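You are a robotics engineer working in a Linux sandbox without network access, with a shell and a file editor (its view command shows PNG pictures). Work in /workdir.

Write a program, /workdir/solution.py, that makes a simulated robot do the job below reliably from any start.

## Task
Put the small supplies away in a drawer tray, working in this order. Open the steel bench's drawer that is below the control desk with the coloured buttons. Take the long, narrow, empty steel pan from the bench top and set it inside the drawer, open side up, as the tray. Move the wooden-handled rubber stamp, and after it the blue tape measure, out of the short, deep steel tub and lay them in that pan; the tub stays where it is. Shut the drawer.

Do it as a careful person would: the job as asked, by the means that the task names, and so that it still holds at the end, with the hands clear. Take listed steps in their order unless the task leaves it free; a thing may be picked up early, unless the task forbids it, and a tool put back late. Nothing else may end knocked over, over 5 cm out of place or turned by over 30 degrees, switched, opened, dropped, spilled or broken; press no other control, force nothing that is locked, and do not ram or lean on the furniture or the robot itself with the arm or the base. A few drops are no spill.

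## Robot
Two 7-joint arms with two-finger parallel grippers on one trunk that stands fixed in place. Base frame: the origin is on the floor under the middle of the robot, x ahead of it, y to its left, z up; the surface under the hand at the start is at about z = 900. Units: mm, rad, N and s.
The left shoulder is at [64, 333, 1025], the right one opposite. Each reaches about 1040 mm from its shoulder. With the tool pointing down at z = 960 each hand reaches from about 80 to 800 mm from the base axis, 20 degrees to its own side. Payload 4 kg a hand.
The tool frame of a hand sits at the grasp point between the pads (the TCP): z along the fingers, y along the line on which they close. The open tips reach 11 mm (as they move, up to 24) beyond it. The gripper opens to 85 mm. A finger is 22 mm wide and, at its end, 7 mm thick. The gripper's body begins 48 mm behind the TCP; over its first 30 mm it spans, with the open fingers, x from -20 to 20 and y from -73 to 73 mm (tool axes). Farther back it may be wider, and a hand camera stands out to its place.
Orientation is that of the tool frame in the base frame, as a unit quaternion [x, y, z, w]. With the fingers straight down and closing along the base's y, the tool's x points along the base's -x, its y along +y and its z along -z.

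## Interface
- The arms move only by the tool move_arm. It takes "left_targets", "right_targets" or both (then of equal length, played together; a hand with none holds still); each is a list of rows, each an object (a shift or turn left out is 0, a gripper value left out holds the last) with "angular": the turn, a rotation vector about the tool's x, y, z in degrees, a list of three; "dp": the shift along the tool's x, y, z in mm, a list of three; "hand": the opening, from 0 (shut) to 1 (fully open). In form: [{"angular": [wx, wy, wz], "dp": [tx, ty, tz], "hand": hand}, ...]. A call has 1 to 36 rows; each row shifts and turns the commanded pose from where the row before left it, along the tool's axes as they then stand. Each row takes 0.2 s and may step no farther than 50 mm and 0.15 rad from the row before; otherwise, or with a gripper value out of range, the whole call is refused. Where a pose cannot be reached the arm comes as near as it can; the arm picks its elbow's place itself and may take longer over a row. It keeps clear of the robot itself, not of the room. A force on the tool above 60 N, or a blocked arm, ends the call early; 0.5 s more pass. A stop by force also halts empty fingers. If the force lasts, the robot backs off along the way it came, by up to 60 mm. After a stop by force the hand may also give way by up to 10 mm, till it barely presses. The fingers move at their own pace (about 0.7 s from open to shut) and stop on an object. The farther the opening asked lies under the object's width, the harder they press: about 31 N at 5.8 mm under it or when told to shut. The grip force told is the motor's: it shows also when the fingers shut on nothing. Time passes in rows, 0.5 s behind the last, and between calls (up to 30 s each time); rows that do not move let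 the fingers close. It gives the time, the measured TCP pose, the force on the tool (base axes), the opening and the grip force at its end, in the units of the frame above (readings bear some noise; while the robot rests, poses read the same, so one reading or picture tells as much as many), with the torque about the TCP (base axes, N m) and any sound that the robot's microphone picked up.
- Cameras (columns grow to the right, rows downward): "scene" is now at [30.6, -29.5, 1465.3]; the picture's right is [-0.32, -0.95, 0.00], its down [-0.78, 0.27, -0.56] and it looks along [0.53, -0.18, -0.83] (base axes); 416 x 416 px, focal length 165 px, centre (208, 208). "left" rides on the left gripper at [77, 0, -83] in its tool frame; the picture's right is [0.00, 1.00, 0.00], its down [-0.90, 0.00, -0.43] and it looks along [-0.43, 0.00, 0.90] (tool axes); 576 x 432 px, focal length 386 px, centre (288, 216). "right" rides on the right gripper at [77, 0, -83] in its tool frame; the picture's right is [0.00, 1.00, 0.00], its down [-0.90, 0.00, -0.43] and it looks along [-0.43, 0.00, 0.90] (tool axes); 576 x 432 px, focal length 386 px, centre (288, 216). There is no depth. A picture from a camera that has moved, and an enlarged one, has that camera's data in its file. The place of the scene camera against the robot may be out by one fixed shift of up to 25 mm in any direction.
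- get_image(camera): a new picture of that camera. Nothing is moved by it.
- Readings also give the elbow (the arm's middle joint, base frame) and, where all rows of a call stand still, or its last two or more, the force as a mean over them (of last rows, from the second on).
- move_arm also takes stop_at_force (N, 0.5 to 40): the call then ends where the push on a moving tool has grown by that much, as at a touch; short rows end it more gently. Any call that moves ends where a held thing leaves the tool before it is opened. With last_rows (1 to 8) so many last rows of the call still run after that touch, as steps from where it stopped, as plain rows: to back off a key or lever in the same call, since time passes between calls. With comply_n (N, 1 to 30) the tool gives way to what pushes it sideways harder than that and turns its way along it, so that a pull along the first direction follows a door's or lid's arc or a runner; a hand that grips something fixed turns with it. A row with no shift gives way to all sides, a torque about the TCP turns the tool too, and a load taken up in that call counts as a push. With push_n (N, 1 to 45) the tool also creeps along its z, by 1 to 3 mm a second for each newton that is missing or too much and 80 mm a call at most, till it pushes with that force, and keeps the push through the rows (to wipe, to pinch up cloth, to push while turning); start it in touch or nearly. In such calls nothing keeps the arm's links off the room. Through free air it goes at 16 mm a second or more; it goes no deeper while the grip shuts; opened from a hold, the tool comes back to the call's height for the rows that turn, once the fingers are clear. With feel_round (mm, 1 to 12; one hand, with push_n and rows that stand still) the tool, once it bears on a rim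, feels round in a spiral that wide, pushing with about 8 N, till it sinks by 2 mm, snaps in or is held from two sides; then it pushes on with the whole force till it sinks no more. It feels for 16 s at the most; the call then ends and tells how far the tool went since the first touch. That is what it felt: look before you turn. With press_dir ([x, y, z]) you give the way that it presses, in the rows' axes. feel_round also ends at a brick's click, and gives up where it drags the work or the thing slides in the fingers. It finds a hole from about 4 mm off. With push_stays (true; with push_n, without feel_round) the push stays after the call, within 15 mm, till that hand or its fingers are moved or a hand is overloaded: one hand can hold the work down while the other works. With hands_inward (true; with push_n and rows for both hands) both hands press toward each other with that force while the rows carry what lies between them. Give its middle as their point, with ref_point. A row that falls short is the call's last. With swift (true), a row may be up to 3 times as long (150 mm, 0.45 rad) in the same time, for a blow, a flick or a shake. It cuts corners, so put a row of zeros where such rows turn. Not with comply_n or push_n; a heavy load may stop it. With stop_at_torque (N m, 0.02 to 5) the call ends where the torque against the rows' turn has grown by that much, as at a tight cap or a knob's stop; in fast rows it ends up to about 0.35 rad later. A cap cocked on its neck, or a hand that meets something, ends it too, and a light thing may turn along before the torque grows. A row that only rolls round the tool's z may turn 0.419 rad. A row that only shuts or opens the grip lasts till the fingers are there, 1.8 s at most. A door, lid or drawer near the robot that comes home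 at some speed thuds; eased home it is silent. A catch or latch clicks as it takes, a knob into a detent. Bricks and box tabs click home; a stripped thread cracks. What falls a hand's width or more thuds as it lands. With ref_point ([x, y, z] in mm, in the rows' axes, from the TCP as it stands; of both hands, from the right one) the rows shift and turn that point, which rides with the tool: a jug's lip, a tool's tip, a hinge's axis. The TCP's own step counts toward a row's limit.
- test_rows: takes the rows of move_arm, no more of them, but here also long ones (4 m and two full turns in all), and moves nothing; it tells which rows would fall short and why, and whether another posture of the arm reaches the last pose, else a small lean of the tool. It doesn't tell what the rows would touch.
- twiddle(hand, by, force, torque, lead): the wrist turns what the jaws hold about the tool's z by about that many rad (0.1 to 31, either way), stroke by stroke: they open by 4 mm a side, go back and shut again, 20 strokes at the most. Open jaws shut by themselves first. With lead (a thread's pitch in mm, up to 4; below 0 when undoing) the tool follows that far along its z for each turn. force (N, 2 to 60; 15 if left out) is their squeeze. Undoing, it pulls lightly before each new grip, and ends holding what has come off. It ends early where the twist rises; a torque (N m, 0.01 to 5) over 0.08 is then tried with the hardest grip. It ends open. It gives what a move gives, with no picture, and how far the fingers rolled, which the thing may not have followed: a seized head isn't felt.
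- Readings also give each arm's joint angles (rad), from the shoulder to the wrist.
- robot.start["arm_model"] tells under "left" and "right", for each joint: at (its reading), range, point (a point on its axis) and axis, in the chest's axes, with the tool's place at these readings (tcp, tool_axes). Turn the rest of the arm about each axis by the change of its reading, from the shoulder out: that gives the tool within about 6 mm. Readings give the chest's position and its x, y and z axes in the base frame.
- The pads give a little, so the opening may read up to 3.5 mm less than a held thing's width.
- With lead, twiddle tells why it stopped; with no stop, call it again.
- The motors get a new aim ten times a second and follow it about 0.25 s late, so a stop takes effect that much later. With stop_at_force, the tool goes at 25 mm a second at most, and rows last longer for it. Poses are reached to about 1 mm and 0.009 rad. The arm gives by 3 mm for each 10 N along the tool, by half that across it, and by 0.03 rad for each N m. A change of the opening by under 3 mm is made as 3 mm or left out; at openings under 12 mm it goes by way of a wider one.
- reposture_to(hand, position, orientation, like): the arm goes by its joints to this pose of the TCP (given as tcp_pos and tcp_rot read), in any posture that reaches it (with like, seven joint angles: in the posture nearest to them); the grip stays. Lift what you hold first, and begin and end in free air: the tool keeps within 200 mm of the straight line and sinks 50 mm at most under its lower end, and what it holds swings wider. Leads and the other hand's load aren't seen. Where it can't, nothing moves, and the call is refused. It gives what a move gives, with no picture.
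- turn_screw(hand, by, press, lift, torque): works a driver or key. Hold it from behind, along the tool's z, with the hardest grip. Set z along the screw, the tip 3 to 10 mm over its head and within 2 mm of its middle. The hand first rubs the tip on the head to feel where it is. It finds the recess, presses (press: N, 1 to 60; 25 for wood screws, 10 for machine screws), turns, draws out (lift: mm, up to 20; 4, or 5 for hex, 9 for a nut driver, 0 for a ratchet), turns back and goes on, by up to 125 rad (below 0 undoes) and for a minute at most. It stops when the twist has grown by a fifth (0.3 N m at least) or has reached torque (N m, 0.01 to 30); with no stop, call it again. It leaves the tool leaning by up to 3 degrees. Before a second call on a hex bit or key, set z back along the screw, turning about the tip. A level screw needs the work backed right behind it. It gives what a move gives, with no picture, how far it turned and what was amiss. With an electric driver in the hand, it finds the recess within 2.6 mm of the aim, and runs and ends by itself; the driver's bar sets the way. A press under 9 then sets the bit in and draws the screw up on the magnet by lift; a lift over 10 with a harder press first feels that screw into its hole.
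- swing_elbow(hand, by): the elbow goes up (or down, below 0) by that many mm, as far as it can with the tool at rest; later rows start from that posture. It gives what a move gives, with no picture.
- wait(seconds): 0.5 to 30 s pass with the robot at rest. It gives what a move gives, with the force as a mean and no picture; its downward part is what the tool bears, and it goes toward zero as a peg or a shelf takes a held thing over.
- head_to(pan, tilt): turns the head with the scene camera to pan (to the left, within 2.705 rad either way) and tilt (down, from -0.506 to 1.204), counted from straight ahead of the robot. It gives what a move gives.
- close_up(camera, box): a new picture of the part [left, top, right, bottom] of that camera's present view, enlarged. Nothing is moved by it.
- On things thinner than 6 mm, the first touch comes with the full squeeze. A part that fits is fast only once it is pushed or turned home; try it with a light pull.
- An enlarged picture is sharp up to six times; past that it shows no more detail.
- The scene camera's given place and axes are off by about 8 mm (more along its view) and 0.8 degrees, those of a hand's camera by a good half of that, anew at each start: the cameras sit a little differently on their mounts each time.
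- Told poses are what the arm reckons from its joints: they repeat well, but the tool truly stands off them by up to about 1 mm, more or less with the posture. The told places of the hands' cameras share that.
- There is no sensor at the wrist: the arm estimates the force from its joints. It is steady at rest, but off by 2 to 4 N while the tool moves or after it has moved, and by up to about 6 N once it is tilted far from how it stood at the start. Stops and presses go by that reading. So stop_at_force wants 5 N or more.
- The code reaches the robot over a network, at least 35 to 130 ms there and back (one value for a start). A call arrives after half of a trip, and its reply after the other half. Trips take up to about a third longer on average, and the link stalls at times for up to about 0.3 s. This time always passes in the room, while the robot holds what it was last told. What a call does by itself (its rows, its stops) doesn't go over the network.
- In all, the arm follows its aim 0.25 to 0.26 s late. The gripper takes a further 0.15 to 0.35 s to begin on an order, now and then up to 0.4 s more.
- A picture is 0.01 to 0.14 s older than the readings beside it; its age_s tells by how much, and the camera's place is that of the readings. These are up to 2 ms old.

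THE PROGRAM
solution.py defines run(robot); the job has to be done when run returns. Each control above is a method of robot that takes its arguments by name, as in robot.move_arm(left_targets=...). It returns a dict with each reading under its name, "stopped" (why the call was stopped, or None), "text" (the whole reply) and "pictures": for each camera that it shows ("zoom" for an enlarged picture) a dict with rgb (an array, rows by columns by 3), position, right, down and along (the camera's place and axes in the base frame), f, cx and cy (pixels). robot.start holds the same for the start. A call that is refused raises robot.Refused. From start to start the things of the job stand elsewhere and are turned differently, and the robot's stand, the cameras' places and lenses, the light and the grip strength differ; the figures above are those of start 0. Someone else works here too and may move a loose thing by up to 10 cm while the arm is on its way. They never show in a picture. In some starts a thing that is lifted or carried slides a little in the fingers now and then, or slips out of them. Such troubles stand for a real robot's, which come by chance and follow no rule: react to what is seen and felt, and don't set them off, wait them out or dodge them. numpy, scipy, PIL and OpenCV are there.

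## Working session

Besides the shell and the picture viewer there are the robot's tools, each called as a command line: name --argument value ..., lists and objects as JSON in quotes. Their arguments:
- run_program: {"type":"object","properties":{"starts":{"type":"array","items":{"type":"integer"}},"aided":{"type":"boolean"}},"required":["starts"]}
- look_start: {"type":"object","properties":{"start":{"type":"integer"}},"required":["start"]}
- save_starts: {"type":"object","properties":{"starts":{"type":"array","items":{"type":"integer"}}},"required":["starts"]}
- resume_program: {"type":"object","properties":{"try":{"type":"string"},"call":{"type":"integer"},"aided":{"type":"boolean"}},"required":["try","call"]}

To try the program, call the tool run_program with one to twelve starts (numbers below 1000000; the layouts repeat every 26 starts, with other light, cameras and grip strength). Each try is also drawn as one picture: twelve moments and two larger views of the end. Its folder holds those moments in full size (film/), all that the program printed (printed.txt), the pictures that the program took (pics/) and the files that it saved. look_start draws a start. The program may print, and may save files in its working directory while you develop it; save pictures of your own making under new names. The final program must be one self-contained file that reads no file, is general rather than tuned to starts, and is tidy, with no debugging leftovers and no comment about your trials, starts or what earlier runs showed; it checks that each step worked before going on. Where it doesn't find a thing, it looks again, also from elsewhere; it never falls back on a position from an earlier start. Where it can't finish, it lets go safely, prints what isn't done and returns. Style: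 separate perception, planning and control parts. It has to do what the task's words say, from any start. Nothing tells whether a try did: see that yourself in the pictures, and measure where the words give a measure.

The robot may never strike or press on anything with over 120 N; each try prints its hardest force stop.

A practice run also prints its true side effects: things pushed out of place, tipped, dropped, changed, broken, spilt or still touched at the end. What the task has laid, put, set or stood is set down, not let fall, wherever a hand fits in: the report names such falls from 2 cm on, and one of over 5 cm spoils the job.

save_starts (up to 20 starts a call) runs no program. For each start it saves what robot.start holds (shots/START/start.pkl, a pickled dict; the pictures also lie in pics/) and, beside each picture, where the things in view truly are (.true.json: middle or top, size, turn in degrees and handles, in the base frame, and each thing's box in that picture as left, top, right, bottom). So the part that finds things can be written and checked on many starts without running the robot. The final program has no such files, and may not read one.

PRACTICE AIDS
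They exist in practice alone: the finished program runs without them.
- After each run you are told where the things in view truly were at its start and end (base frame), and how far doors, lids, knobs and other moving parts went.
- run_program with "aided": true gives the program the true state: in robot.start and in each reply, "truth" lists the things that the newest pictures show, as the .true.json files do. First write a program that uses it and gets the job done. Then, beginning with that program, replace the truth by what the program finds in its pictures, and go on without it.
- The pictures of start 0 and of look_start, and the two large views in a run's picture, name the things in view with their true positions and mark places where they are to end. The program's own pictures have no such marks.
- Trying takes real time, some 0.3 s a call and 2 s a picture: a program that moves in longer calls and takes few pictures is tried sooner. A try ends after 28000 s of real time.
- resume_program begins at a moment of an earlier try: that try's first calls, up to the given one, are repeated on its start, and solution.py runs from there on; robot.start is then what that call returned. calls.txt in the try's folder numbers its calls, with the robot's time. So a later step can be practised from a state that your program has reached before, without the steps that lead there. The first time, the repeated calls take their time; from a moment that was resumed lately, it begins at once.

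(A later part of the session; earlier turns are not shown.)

View /workdir/v/a.png

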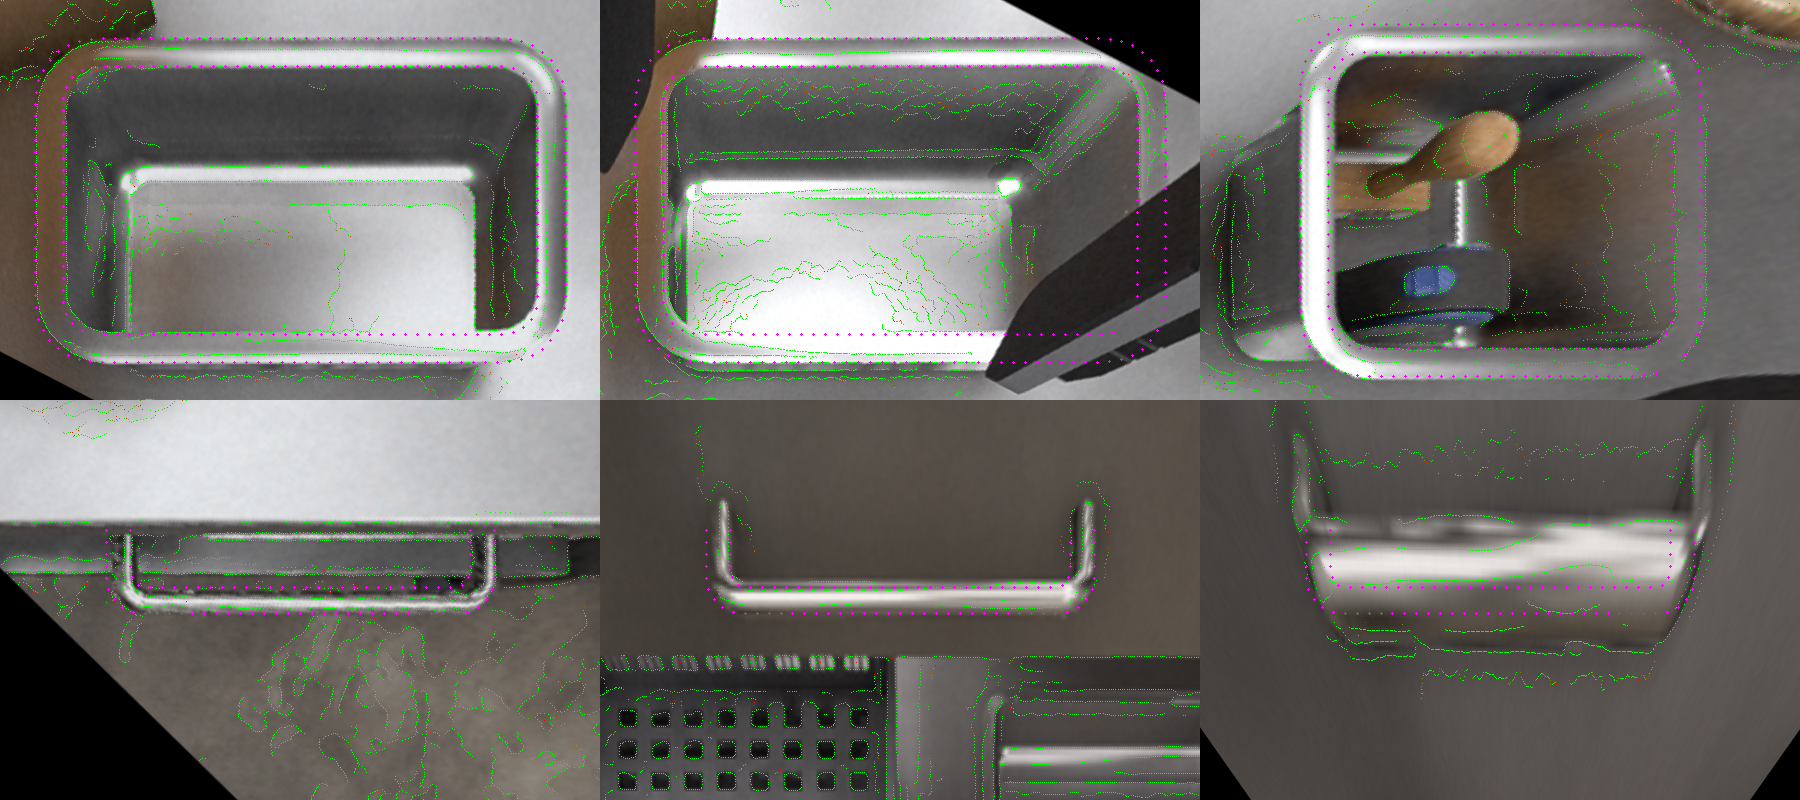

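```bash
cd /workdir && ls -la . dev runs && cat dev/p0_common.py
```

```text
.:
total 56
drwxr-xr-x  8 agent agent 4096 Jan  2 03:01 .
drwxr-xr-x 22 root  root  4096 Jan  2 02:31 ..
drwxr-xr-x  2 agent agent 4096 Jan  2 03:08 dev
-rw-r--r--  1 agent agent  604 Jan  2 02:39 mont.py
drwxr-xr-x  2 agent agent 4096 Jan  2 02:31 pics
drwxr-xr-x 10 agent agent 4096 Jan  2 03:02 runs
drwxr-xr-x 34 agent agent 4096 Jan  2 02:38 shots
-rw-r--r--  1 agent agent 7990 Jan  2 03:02 solution.py
drwxr-xr-x  3 agent agent 4096 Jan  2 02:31 start0
-rw-r--r--  1 agent agent 1394 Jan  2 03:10 t.py
-rw-r--r--  1 agent agent  630 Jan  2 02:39 tab.py
drwxr-xr-x  2 agent agent 4096 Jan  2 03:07 v

dev:
total 76
drwxr-xr-x 2 agent agent  4096 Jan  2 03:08 .
drwxr-xr-x 8 agent agent  4096 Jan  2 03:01 ..
-rw-r--r-- 1 agent agent  1049 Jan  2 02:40 e1.py
-rw-r--r-- 1 agent agent  2650 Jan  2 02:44 e2.py
-rw-r--r-- 1 agent agent  1652 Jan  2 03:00 e3.py
-rw-r--r-- 1 agent agent  2428 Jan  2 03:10 ev.py
-rw-r--r-- 1 agent agent  1440 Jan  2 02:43 geo.py
-rw-r--r-- 1 agent agent  2773 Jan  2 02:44 kin.py
-rw-r--r-- 1 agent agent  8210 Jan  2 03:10 p0_common.py
-rw-r--r-- 1 agent agent 21900 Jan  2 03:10 p1_perception.py
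-rw-r--r-- 1 agent agent   985 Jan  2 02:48 post.py
-rw-r--r-- 1 agent agent  2718 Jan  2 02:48 xlib.py

runs:
total 40
drwxr-xr-x 10 agent agent 4096 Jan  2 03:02 .
drwxr-xr-x  8 agent agent 4096 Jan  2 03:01 ..
drwxr-xr-x  3 agent agent 4096 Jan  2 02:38 003_start1
drwxr-xr-x  4 agent agent 4096 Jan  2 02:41 004_start0
drwxr-xr-x  4 agent agent 4096 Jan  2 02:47 005_start5
drwxr-xr-x  4 agent agent 4096 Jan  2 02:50 006_start1
drwxr-xr-x  4 agent agent 4096 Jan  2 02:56 007_start3
drwxr-xr-x  4 agent agent 4096 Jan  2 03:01 008_start2
drwxr-xr-x  4 agent agent 4096 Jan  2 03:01 009_start2
drwxr-xr-x  4 agent agent 4096 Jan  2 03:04 010_start2
"""Stow the stamp and the tape measure in a steel pan inside the bench's drawer.

Parts: shapes and frames, perception (pictures to poses), planning (poses to arm paths),
control (paths to robot calls) and the job, which strings them together and checks each step.
Lengths are in mm, angles in rad, and a pose is a 4 x 4 matrix in the base frame.
"""
from dataclasses import dataclass, field
from functools import cached_property
from itertools import product

import cv2
import numpy as np
from scipy.ndimage import map_coordinates, maximum_filter, uniform_filter
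from scipy.optimize import least_squares
from scipy.spatial.transform import Rotation

# ======================================================================================
# Shapes and frames
# ======================================================================================

SIDES = ('left', 'right')
X, Y, UP = np.eye(3)

# The bench's frame lies on the floor under the middle of the shut drawer's handle:
# x runs along the bench to the left, y out of it (the way the drawer opens), z up.
BENCH_Z, BENCH_UNDERSIDE, BENCH_EDGE = 900.0, 860.0, -25.0
BENCH_RIGHT_END = -555.0
BAR_Z, BAR_THICKNESS = 790.0, 12.0
FRONT_OUTSIDE, FRONT_INSIDE, FRONT_HALF_WIDTH, FRONT_TOP = -43.0, -64.0, 273.0, 856.0
DRAWER_FLOOR, DRAWER_HALF_WIDTH, DRAWER_TRAVEL = 735.0, 235.0, 380.0

# The robot's own body: the slab that carries the arms, and the hand camera on its tool.
SLAB = (-90.0, 160.0, -475.0, 475.0, 670.0, 745.0)
CAMERA_PLACE = np.array([77.0, 0.0, -83.0])
CAMERA_AXES = np.array([[0.0, 1.0, 0.0], [-0.9028, 0.0, -0.43], [-0.43, 0.0, 0.9028]])
WIDEST = 85.0


class Trouble(Exception):
    """A step did not work out."""


@dataclass(frozen=True)
class Vessel:
    """A flanged steel pan; its frame lies under the middle of its floor, x along its length."""
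    name: str
    length: float
    width: float
    height: float
    corner: float = 35.0
    flange: float = 14.5
    floor_inset: float = 26.0
    floor_thickness: float = 4.0

    def inset(self, points):
        """How far these points of its frame lie inside the rim's outer edge, seen from above."""
        over = np.abs(points[..., :2]) - [self.length / 2 - self.corner, self.width / 2 - self.corner]
        return self.corner - np.linalg.norm(np.maximum(over, 0), axis=-1) - np.minimum(over.max(axis=-1), 0)

    def ring(self, inset, z):
        """A closed line round the vessel, that far inside the rim's outer edge."""
        angles = np.radians(np.arange(4)[:, None] * 90 + np.linspace(0, 90, 7))
        hubs = np.array([[1, 1], [-1, 1], [-1, -1], [1, -1]]) * [self.length / 2 - self.corner,
                                                                 self.width / 2 - self.corner]
        line = hubs[:, None] + (self.corner - inset) * np.stack([np.cos(angles), np.sin(angles)], -1)
        line = line.reshape(-1, 2)
        return np.column_stack([np.vstack([line, line[:1]]), np.full(len(line) + 1, z)])


PAN = Vessel('pan', 265.0, 162.0, 65.0)
TUB = Vessel('tub', 200.0, 176.0, 80.0)


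def unit(vector):
    vector = np.asarray(vector, float)
    return vector / np.linalg.norm(vector)


def pose(rot=np.eye(3), place=(0, 0, 0)):
    result = np.eye(4)
    result[:3, :3], result[:3, 3] = rot, place
    return result


def turn(axis, angle):
    return Rotation.from_rotvec(np.asarray(axis, float) * angle).as_matrix()


def upright(x, y, z, yaw=0.0):
    return pose(turn(UP, yaw), (x, y, z))


def yaw_of(frame):
    return np.arctan2(frame[1, 0], frame[0, 0])


def tool_axes(pointing, closing):
    """Axes of a tool whose fingers point and close along these directions."""
    pointing = unit(pointing)
    closing = unit(closing - pointing * np.dot(closing, pointing))
    return np.column_stack([np.cross(closing, pointing), closing, pointing])


def shifted(frame, vector):
    return pose(frame[:3, :3], frame[:3, 3] + vector)


def backed(frame, distance):
    return shifted(frame, -distance * frame[:3, 2])


def to_base(frame, points):
    return np.asarray(points) @ frame[:3, :3].T + frame[:3, 3]


def to_local(frame, points):
    return (np.asarray(points) - frame[:3, 3]) @ frame[:3, :3]


def gap(first, second):
    """Distance and angle between two poses."""
    angle = Rotation.from_matrix(first[:3, :3].T @ second[:3, :3]).magnitude()
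    return np.linalg.norm(first[:3, 3] - second[:3, 3]), angle


def between(firsts, seconds, step, angle_step):
    """Poses along straight moves (steps x moves x 4 x 4), without their beginnings."""
    shift = seconds[:, :3, 3] - firsts[:, :3, 3]
    spin = Rotation.from_matrix(firsts[:, :3, :3].transpose(0, 2, 1) @ seconds[:, :3, :3]).as_rotvec()
    count = max(np.linalg.norm(shift, axis=1).max() / step, np.linalg.norm(spin, axis=1).max() / angle_step)
    shares = np.linspace(0, 1, int(count) + 2)[1:, None, None]
    result = np.tile(np.eye(4), (len(shares), len(firsts), 1, 1))
    turns = Rotation.from_rotvec((shares * spin).reshape(-1, 3)).as_matrix()
    result[..., :3, :3] = firsts[:, :3, :3] @ turns.reshape(len(shares), -1, 3, 3)
    result[..., :3, 3] = firsts[:, :3, 3] + shares * shift
    return result


def resample(line, spacing):
    """Evenly spaced points on a polyline, and its direction at each."""
    line = np.asarray(line, float)
    run = np.concatenate([[0], np.cumsum(np.linalg.norm(np.diff(line, axis=0), axis=1))])
    marks = np.linspace(0, run[-1], max(int(round(run[-1] / spacing)), 1) + 1)
    points = np.column_stack([np.interp(marks, run, column) for column in line.T])
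    steps = np.diff(points, axis=0)
    return (points[1:] + points[:-1]) / 2, steps / np.linalg.norm(steps, axis=1, keepdims=True)


def box_corners(x0, x1, y0, y1, z0, z1):
    return np.array(list(product((x0, x1), (y0, y1), (z0, z1))), float)


def fingertip(opening):
    """How far the fingertips reach beyond the TCP at this opening."""
    return 24 - 13 * (opening / WIDEST) ** 2


@dataclass(frozen=True, eq=False)
class Supply:
    """A small thing, made of convex parts; standing, its frame lies under its middle, x along its length.

    Each part has the main colour (BODY), the second colour (TRIM) or none that can be relied on (LABEL).
    `rests` are the turns in which it can stay on a level surface.
    """
    name: str
    colours: tuple
    parts: tuple
    rests: tuple

    @cached_property
    def corners(self):
        return np.vstack([corners for corners, _ in self.parts])

    def resting(self, rot, x, y, z):
        """Its pose with this turn and its middle over x, y when it bears on the level z."""
        turned = self.corners @ rot.T
        middle = (turned.min(axis=0) + turned.max(axis=0)) / 2
        return pose(rot, (x - middle[0], y - middle[1], z - turned[:, 2].min()))

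    def middle(self, frame):
        return to_base(frame, (self.corners.min(axis=0) + self.corners.max(axis=0)) / 2)

    def bottom(self, frame):
        return to_base(frame, self.corners)[:, 2].min()


def lathed(*profile):
    """Corners of a body turned about z, from (radius, z) pairs."""
    angles = np.linspace(0, 2 * np.pi, 12, endpoint=False)
    return np.array([(radius * np.cos(a), radius * np.sin(a), z) for radius, z in profile for a in angles])


def tape_disc(radius, y0, y1):
    return lathed((radius, y0), (radius, y1))[:, [0, 2, 1]] + 33 * UP


BODY, TRIM, LABEL = 1, 2, 3
STAMP_KNOB = 64.0
STAMP = Supply('stamp', ('wood',), (
    (box_corners(-31, 31, -15.5, 15.5, 0, 19), BODY), (lathed((8.5, 19), (6.5, 34)), BODY),
    (lathed((6.5, 34), (11, 50), (15.3, 60), (15.8, 65), (13, 71), (5, 77)), BODY),
    (box_corners(-26, 26, 15.4, 15.6, 0, 14), LABEL), (box_corners(-26, 26, -15.6, -15.4, 0, 14), LABEL)),
    (np.eye(3), turn(X, np.pi / 2), turn(Y, 1.87)))
TAPE = Supply('tape measure', ('dark', 'blue'), (
    (np.vstack([tape_disc(33, -14, 14), box_corners(-35, 34, -14, 14, 0, 24)]), BODY),
    (tape_disc(26.5, 14, 16.3), TRIM), (tape_disc(26.5, -16.3, -14), TRIM),
    (tape_disc(21, 16.3, 16.5), LABEL), (tape_disc(21, -16.5, -16.3), LABEL),
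    (box_corners(-8.5, 8.5, -7, 7, 32, 35) @ turn(Y, 0.6).T + 33 * UP, TRIM)),
    (np.eye(3), turn(X, np.pi / 2), turn(X, -np.pi / 2), turn(Y, np.pi / 2), turn(Y, -np.pi / 2)))
```

```bash
cd /workdir && cat dev/p1_perception.py
```

```text
# ======================================================================================
# Perception
# ======================================================================================

# Hue (degrees), its spread, least saturation and least value.
COLOURS = {'wood': (28, 16, 0.40, 0.24), 'blue': (220, 20, 0.42, 0.22), 'red': (355, 16, 0.45, 0.35),
           'yellow': (50, 11, 0.55, 0.45), 'green': (140, 28, 0.42, 0.28)}


class Picture:
    """A picture with its camera's pose; `opening` is that of the fingers that show in it, if any."""

    def __init__(self, shot, place=None, axes=None, tool=None, opening=None):
        self.rgb = np.ascontiguousarray(shot['rgb'])
        self.place = np.array(shot['position'], float) if place is None else place
        self.axes = np.array([shot['right'], shot['down'], shot['along']], float) if axes is None else axes
        self.focal = shot['f']
        self.centre = np.array([shot['cx'], shot['cy']]) - 0.5
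        self.size = np.array(self.rgb.shape[1::-1])
        self.clear = np.ones(self.rgb.shape[:2], np.uint8)
        self.colours = {}
        if tool is not None:
            for side, part in product((-1, 1), finger_parts(opening)):
                self.paint(self.clear, to_base(tool, part * [1, side, 1]), 0)

    def project(self, points):
        seen = (np.asarray(points) - self.place) @ self.axes.T
        return self.centre + self.focal * seen[..., :2] / np.maximum(seen[..., 2:], 1.0)

    def on_level(self, pixels, z):
        """Where the rays through these pixels meet the height z; very far off if they do not."""
        flat = (np.asarray(pixels, float) - self.centre) / self.focal
        rays = flat @ self.axes[:2] + self.axes[2]
        return self.place + rays * ((z - self.place[2]) / np.minimum(rays[..., 2:], -1e-3))

    def sample(self, image, points):
        """Values of an image of this picture at these points, and whether each point is in view."""
        pixels = np.round(self.project(points)).astype(int)
        inside = np.all((pixels >= 0) & (pixels < self.size), axis=-1)
        column, row = np.moveaxis(np.clip(pixels, 0, self.size - 1), -1, 0)
        return image[row, column], inside & (self.clear[row, column] > 0)

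    def shows(self, points):
        return self.sample(self.clear, points)[1]

    def paint(self, image, corners, value):
        """Fills the convex hull of these points into an image of this picture."""
        hull = cv2.convexHull(np.clip(self.project(corners) * 8, -1e5, 1e5).astype(np.int32))
        cv2.fillConvexPoly(image, hull, value, shift=3)

    @cached_property
    def slope(self):
        grey = cv2.GaussianBlur(self.rgb.astype(np.float32).mean(axis=2), (0, 0), 1.1)
        return np.stack([cv2.Sobel(grey, -1, 1, 0), cv2.Sobel(grey, -1, 0, 1)], -1) / 8

    @cached_property
    def edges(self):
        """Pixels of thin edges, their directions and how sure each is."""
        strength = np.linalg.norm(self.slope, axis=-1)
        grain = max(np.percentile(strength, 20), 0.3)
        scaled = np.round(self.slope * 64).astype(np.int16)
        thin = cv2.Canny(scaled[..., 0], scaled[..., 1], 64 * 2.5 * grain, 64 * 5 * grain, L2gradient=True)
        row, column = np.nonzero((thin > 0) & (self.clear > 0))
        across = self.slope[row, column] / strength[row, column, None]
        before, after = (map_coordinates(strength, [row + way * across[:, 1], column + way * across[:, 0]],
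                                         order=1, mode='nearest') for way in (-1, 1))
        bulge = np.maximum(2 * strength[row, column] - before - after, 1e-3)
        pixels = np.column_stack([column, row]) + across * np.clip((after - before) / (2 * bulge), -0.5, 0.5)[:, None]
        sureness = np.clip(bulge / (0.8 * grain), 0, 1) / np.abs(across).max(axis=1)
        return pixels, across[:, ::-1] * [1, -1], sureness

    @cached_property
    def hsv(self):
        """Hue (degrees), saturation and value, balanced on the grey steel and floor in view."""
        rgb = cv2.GaussianBlur(self.rgb.astype(np.float32), (0, 0), 0.7)
        top, bottom = rgb.max(axis=2), rgb.min(axis=2)
        grey = (top > 110) & (top < 245) & (top - bottom < 0.17 * top)
        if grey.sum() > 2000:
            cast = np.median(rgb[grey] / rgb[grey].mean(axis=1, keepdims=True), axis=0)
            rgb = rgb / cast
        return cv2.cvtColor((rgb / 255).astype(np.float32), cv2.COLOR_RGB2HSV)

    def colour(self, name):
        """How well each pixel has the named colour, from 0 to 1."""
        if name not in self.colours:
            hues, saturations, values = np.moveaxis(self.hsv, -1, 0)
            if name == 'dark':
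                self.colours[name] = np.maximum(ramp(0.38 - values, 0.2), self.colour('blue'))
            else:
                hue, spread, saturation, value = COLOURS[name]
                off = np.abs((hues - hue + 180) % 360 - 180)
                self.colours[name] = (ramp(spread - off, 10) * ramp(saturations - saturation, 0.16)
                                      * ramp(values - value, 0.12))
        return self.colours[name]


def ramp(excess, width):
    return np.clip(0.5 + excess / width, 0, 1)


def finger_parts(opening):
    """Convex pieces that cover one finger in the tool frame, a little oversize."""
    inner, tip = opening / 2 - 1.5, fingertip(opening)
    return (box_corners(-12.5, 12.5, inner, inner + 15, tip - 45, tip + 1),
            box_corners(-21, 21, inner - 4, inner + 38, tip - 62, tip - 34))


# ---- The hand cameras' mounts

# Edges of a fully open finger pad in the tool frame, with the number of points to use on each.
PAD_EDGES = (((-10.94, 42.32, 4.07), (-10.67, 42.18, -14.92), 12), ((6.93, 42.21, 10.01), (-6.02, 42.06, 9.74), 8),
             ((10.92, 43.70, 5.07), (11.13, 43.57, -24.75), 16), ((10.90, 48.79, 4.00), (11.03, 48.70, -24.96), 16),
             ((10.73, 44.53, -26.78), (10.55, 48.38, -26.66), 5), ((9.39, 43.58, 8.71), (8.98, 48.01, 9.50), 6))


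def find_mount(shots, opening):
    """The place and axes of a hand camera in its tool frame, from the open fingers in its pictures."""
    points, tangents = [], []
    for side, (first, last, count) in product((-1, 1), PAD_EDGES):
        line = (np.linspace(first, last, count) + Y * (opening - WIDEST) / 2) * [1, side, 1]
        points.append(line)
        tangents.append(np.tile(unit(line[-1] - line[0]), (count, 1)))
    points, tangents = np.vstack(points), np.vstack(tangents)
    views = [Picture(shot, CAMERA_PLACE, CAMERA_AXES) for shot in shots]
    camera = views[0]
    normals = (camera.project(points + tangents) - camera.project(points))[:, ::-1] * [1, -1]
    normals /= np.linalg.norm(normals, axis=1, keepdims=True)

    def contrast(pixels):
        across = (sum(map_coordinates(view.slope[..., i], [pixels[..., 1], pixels[..., 0]], order=1) * normals[:, i]
                      for i in (0, 1)) for view in views)
        return np.mean([np.abs(values) for values in across], axis=0)

    def pixels_for(error):
        camera.place, camera.axes = CAMERA_PLACE + error[:3], turn(error[3:], 1).T @ CAMERA_AXES
        return camera.project(points)

    shifts = np.array(list(product(np.arange(-13, 13.1, 0.8), np.arange(-10, 10.1, 0.8), np.arange(-18, 18.1, 1.0))))
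    best = np.sqrt(contrast(camera.project(points - shifts[:, None]))).mean(axis=1).argmax()
    error, spread = np.concatenate([shifts[best], np.zeros(3)]), np.array([4, 3, 5, 0.006, 0.006, 0.006])
    for reach in (3.5, 3.0, 2.5, 2.5):
        offsets = np.arange(-reach, reach + 0.01, 0.25)[:, None, None]
        strength = contrast(pixels_for(error) + offsets * normals)
        strength -= strength.min(axis=0)
        weights = (strength / (strength.max(axis=0) + 1e-6)) ** 6 + 1e-9
        found = pixels_for(error) + normals * (weights[..., None] * offsets).sum(axis=0) / weights.sum(axis=0)[:, None]
        trust = np.minimum(strength.max(axis=0) / 2.5, 1) / 0.6
        error = least_squares(lambda e: np.append(trust * ((pixels_for(e) - found) * normals).sum(axis=1), e / spread),
                              error, loss='soft_l1', x_scale=spread).x
    pixels_for(error)
    return camera.place, camera.axes


# ---- The control desk

BUTTON_Z = 975.0
DESK_BUTTONS = {'green': (295.0, -530.0), 'red': (228.0, -530.0), 'blue': (162.0, -530.0), 'yellow': (-95.0, -535.0)}


def blobs(picture, colour, smallest, largest):
    """Middles of the patches of a colour, in pixels and at the buttons' height, whose width lies in this range."""
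    _, _, stats, middles = cv2.connectedComponentsWithStats((picture.colour(colour) > 0.4).astype(np.uint8))
    found = []
    for area, pixel in sorted(zip(stats[1:, cv2.CC_STAT_AREA], middles[1:]), key=lambda item: -item[0]):
        spot = picture.on_level(pixel, BUTTON_Z)
        distance = np.linalg.norm(spot - picture.place)
        if distance < 2500 and smallest < np.sqrt(area) * distance / picture.focal < largest:
            found.append((pixel, spot))
    return found


def find_desk(picture):
    """The bench's frame, roughly, from the desk's row of coloured buttons; None if the row is not there."""
    spots = {colour: [spot[:2] for _, spot in blobs(picture, colour, 6, 110)] for colour in DESK_BUTTONS}
    model = {colour: np.append(place, 0) for colour, place in DESK_BUTTONS.items()}
    best, least = None, 22.0
    if not spots['red'] or not spots['blue']:
        return None
    for green, yellow in product(spots['green'], spots['yellow']):
        row, model_row = green - yellow, model['green'] - model['yellow']
        scale = np.linalg.norm(row) / np.linalg.norm(model_row)
        frame = upright(*(green + yellow) / 2, 0, np.arctan2(row[1], row[0]) - np.arctan2(model_row[1], model_row[0]))
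        middle = (model['green'] + model['yellow']) / 2
        miss = max(np.linalg.norm(spots[colour] - to_base(frame, scale * (model[colour] - middle))[:2], axis=1).min()
                   for colour in ('red', 'blue'))
        if abs(scale - 1) < 0.18 and miss < least:
            best, least = frame @ pose(place=-middle), miss
    return best


# ---- Flat outlines: the bench, its handle and the rims of the pans

@dataclass
class Sighting:
    frame: np.ndarray
    score: float


def harmonics(directions):
    """Features whose dot product is 1 for lines of like direction, whichever way they run."""
    angle = np.arctan2(directions[:, 1], directions[:, 0])
    return np.column_stack([np.cos(2 * angle), np.sin(2 * angle), np.cos(4 * angle), np.sin(4 * angle)]) / np.sqrt(2)


def splat(cells, features, size):
    """Adds the features into a square grid at these fractional cells."""
    grid = np.zeros((size * size, features.shape[1]))
    low = np.floor(cells).astype(int)
    for step in product((0, 1), repeat=2):
        cell = low + step
        inside = np.all((cell >= 0) & (cell < size), axis=1)
        share = np.prod(1 - np.abs(cells - cell), axis=1)
        np.add.at(grid, cell[inside] @ [1, size], (features * share[:, None])[inside])
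    return grid.reshape(size, size, -1).astype(np.float32)


def edge_map(pictures, centre, z, half, cell):
    """The pictures' edges laid on the level z round the centre; a clear edge has the strength 1."""
    total = 0
    for picture in pictures:
        pixels, directions, sureness = picture.edges
        spots = picture.on_level(pixels, z)[:, :2]
        steps = picture.on_level(pixels + directions, z)[:, :2] - spots
        lengths = np.minimum(np.linalg.norm(steps, axis=1), 8) / cell
        grid = splat((spots - centre) / cell + half, harmonics(steps) * (sureness * lengths)[:, None], 2 * half + 1)
        grid = cv2.GaussianBlur(grid, (0, 0), 1.2) * 3.2
        total = total + grid / np.maximum(np.linalg.norm(grid, axis=-1, keepdims=True), 1)
    return total / len(pictures)


def search_outline(pictures, outline, guess, reach, yaws, cell, allowed=None):
    """The best level pose of an outline (level polylines) near a guess, scored by its share that lies on edges."""
    levels = {}
    for line in outline:
        levels.setdefault(line[0][2], []).append(np.hstack(resample(line, cell)))
    levels = {z: np.vstack(parts) for z, parts in levels.items()}
    steps, scores = int(np.ceil(reach / cell)), 0
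    for z, marks in levels.items():
        half = int(np.linalg.norm(marks[:, :2], axis=1).max() / cell) + 2
        edges = edge_map(pictures, guess[:2, 3], guess[2, 3] + z, half + steps, cell)
        stencils = (splat((marks[:, :3] @ rot.T)[:, :2] / cell + half, harmonics(marks[:, 3:] @ rot.T), 2 * half + 1)
                    for rot in (turn(UP, yaw_of(guess) + yaw) for yaw in yaws))
        scores = scores + np.array([cv2.matchTemplate(edges, stencil, cv2.TM_CCORR) for stencil in stencils])
    if allowed is not None:
        rows, columns = np.mgrid[-steps:steps + 1, -steps:steps + 1] * cell
        scores = scores * allowed(guess[:3, 3] + np.stack([columns, rows, 0 * rows], -1))
    peak = np.array(np.unravel_index(scores.argmax(), scores.shape))
    exact = peak.astype(float)
    for axis, step in enumerate(np.eye(3, dtype=int)):
        if 0 < peak[axis] < scores.shape[axis] - 1:
            before, after = scores[tuple(peak - step)], scores[tuple(peak + step)]
            exact[axis] += (after - before) / (2 * max(2 * scores.max() - before - after, 1e-6))
    place = guess[:3, 3] + cell * np.array([exact[2] - steps, exact[1] - steps, 0])
    frame = upright(*place, yaw_of(guess) + np.interp(exact[0], np.arange(len(yaws)), yaws))
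    points = to_base(frame, np.vstack(list(levels.values()))[:, :3])
    in_view = np.mean([picture.shows(points).sum() for picture in pictures])
    return Sighting(frame, scores.max() / max(in_view, 0.3 * len(points)))


def find_outline(pictures, outline, guess, reach, swing, allowed=None):
    """Searches coarsely within reach and swing of the guess, then finely."""
    size = max(np.linalg.norm(np.array(line)[:, :2], axis=1).max() for line in outline)
    yaws = np.linspace(-swing, swing, 2 * int(np.ceil(swing * size / 6)) + 1)
    rough = search_outline(pictures, outline, guess, reach, yaws, 3.0, allowed)
    return search_outline(pictures, outline, rough.frame, 6, np.linspace(-7, 7, 11) / size, 1.2)


def rim_outline(vessel):
    return [vessel.ring(0, vessel.height - 2), vessel.ring(vessel.flange, vessel.height - 1)]


def handle_outline():
    outer = [(-96, -38), (-96, -8), (-92, 1), (-82, 6), (82, 6), (92, 1), (96, -8), (96, -38)]
    inner = [(-84, -38), (-84, -10), (-80, -6), (80, -6), (84, -10), (84, -38)]
    return [[(x, y, BAR_Z) for x, y in line] for line in (outer, inner)]


def bench_outline():
    return handle_outline() + [[(-260, BENCH_EDGE, BENCH_Z), (260, BENCH_EDGE, BENCH_Z)]]


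# ---- The stamp and the tape measure

class Patch:
    """The part of a picture round one spot, on which a supply's likeness can be scored quickly."""
    SIZE, MM_PER_PIXEL = 150, 1.1

    def __init__(self, picture, supply, spot):
        zoom = max((spot - picture.place) @ picture.axes[2], 60) / picture.focal / self.MM_PER_PIXEL
        self.picture, self.supply, self.zoom = picture, supply, zoom
        self.offset = self.SIZE / 2 - zoom * picture.project(spot)
        warp, size = np.column_stack([zoom * np.eye(2), self.offset]), (self.SIZE, self.SIZE)
        self.colours = [cv2.warpAffine(picture.colour(name).astype(np.float32), warp, size) for name in supply.colours]
        self.clear = cv2.warpAffine(picture.clear, warp, size, flags=cv2.INTER_NEAREST) > 0
        self.ends = np.cumsum([len(corners) for corners, _ in supply.parts])
        self.middles = np.array([corners.mean(axis=0) for corners, _ in supply.parts])

    def labels(self, frame):
        """The supply's parts as they would show in this pose."""
        pixels = self.picture.project(to_base(frame, self.supply.corners)) * self.zoom + self.offset
        pixels = np.split(np.clip(pixels * 8, -1e5, 1e5).astype(np.int32), self.ends[:-1])
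        eye = to_local(frame, self.picture.place)
        behind = np.einsum('ij,ij->i', self.middles - self.middles[0], eye - self.middles) < 0
        order = [*np.nonzero(behind)[0][::-1], *np.nonzero(~behind)[0]]
        image = np.zeros((self.SIZE, self.SIZE), np.uint8)
        for index in order:
            cv2.fillConvexPoly(image, cv2.convexHull(pixels[index]), self.supply.parts[index][1], shift=3)
        return image

    def likeness(self, frame):
        """How much more of its colours the supply's shape holds than its surroundings do, and its share in view."""
        labels = self.labels(frame)
        usable, scores = self.clear & (labels != LABEL), []
        for colour, shape in zip(self.colours, (labels > 0, labels == TRIM)):
            near = cv2.dilate(shape.view(np.uint8), np.ones((9, 9), np.uint8)) > 0
            inside, around = (colour[mask & usable] for mask in (shape, near & ~shape))
            scores.append(inside.sum() / (inside.size + 20) - around.sum() / (around.size + 20))
        return np.mean(scores), np.count_nonzero(self.clear & (labels > 0)) / max(np.count_nonzero(labels), 900)


def likeness(patches, frame):
    scores, shares = np.array([patch.likeness(frame) for patch in patches]).T
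    return scores @ shares / max(shares.sum(), 0.6)


def climb(score, start, steps, halvings):
    """Pattern search for the greatest score."""
    best, value, steps = np.array(start, float), score(start), np.diag(steps).astype(float)
    for _ in range(halvings):
        for _ in range(8):
            before = value
            for step in np.vstack([steps, -steps]):
                if (tried := score(best + step)) > value:
                    best, value = best + step, tried
            if value == before:
                break
        steps /= 2
    return best, value


def rough_poses(pictures, supply, spots):
    """Likely resting poses of a supply over these spots of its possible supports, best first."""
    def evidence(colour, points):
        values, seen = np.array([picture.sample(picture.colour(colour), points) for picture in pictures]).swapaxes(0, 1)
        return np.where(seen.any(axis=0), np.where(seen, values, 1).min(axis=0), 0)

    probes = np.array(list(product((-20, 0, 20), (-20, 0, 20), (12, 30, 60))))
    promise = evidence(supply.colours[-1], spots[:, None] + probes).max(axis=1)
    spots, found = spots[promise > 0.25], []
    solid = [corners for corners, kind in supply.parts if kind == BODY]
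    core = np.vstack([0.6 * corners[::max(len(corners) // 8, 1)] + 0.4 * corners.mean(axis=0) for corners in solid])
    trim = [corners[::2] for corners, kind in supply.parts if kind == TRIM]
    for rest, yaw in product(supply.rests, np.arange(16) * np.pi / 8) if len(spots) else ():
        frame = supply.resting(turn(UP, yaw) @ rest, 0, 0, 0)
        shape = to_base(frame, supply.corners)
        outward = lathed((1, 0))
        fence = shape[(shape @ outward.T).argmax(axis=0)] + 14 * outward
        score = (evidence(supply.colours[0], spots[:, None] + to_base(frame, core)).mean(axis=1)
                 - 0.7 * evidence(supply.colours[0], spots[:, None] + fence).mean(axis=1))
        for corners in trim:
            score += 0.6 * evidence(supply.colours[1], spots[:, None] + to_base(frame, corners)).mean(axis=1)
        found += [(score[i], rest, yaw, spots[i]) for i in np.argsort(-score)[:40]]
    chosen = []
    for item in sorted(found, key=lambda item: -item[0]):
        near = [other for other in chosen if np.linalg.norm(item[3] - other[3]) < 35]
        if len(near) < 7 and not any(other[1] is item[1] and np.cos(item[2] - other[2]) > 0.8 for other in near):
            chosen.append(item)
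        if len(chosen) == 24:
            break
    return [item[1:] for item in chosen]


def settle(patches, supply, rot, spot, steps, halvings):
    """Shifts and turns a resting supply on its level till it fits the patches best."""
    def frame_for(values):
        return supply.resting(turn(UP, values[2]) @ rot, spot[0] + values[0], spot[1] + values[1], spot[2])

    values, score = climb(lambda values: likeness(patches, frame_for(values)), np.zeros(3), steps, halvings)
    return Sighting(frame_for(values), score)


def find_supply(pictures, supply, spots):
    """The best pose of a supply over these spots; it may lean where two or more pictures show that it does."""
    fits = []
    for rest, yaw, spot in rough_poses(pictures, supply, spots):
        patches = [Patch(picture, supply, spot + 30 * UP) for picture in pictures]
        fits.append((settle(patches, supply, turn(UP, yaw) @ rest, spot, (4, 4, 0.2), 2), patches))
    if not fits:
        return Sighting(np.eye(4), 0.0)
    fits = sorted(fits, key=lambda fit: -fit[0].score)[:3]
    best = max((follow_supply(pictures, supply, fit.frame) for fit, _ in fits), key=lambda fit: fit.score)
    if len(pictures) > 1:
        free = max((loosen(patches, supply, fit.frame) for fit, patches in fits), key=lambda fit: fit.score)
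        if free.score > best.score + 0.07:
            return free
    return best


def follow_supply(pictures, supply, frame):
    """Refits a supply close to where it was, keeping its height and lean."""
    middle = supply.middle(frame)
    corners = to_base(frame, supply.corners)
    spot = np.append((corners.min(axis=0) + corners.max(axis=0))[:2] / 2, corners[:, 2].min())
    return settle([Patch(picture, supply, middle) for picture in pictures], supply, frame[:3, :3], spot, (2, 2, 0.1), 3)


def loosen(patches, supply, frame):
    """Refits a supply with all six freedoms."""
    pivot = pose(place=supply.middle(frame))

    def frame_for(values):
        return pivot @ pose(turn(values[3:], 1), values[:3]) @ np.linalg.inv(pivot) @ frame

    values, score = climb(lambda values: likeness(patches, frame_for(values)), np.zeros(6), (4, 4, 8, 0.3, 0.3, 0.3), 4)
    return Sighting(frame_for(values), score)
```

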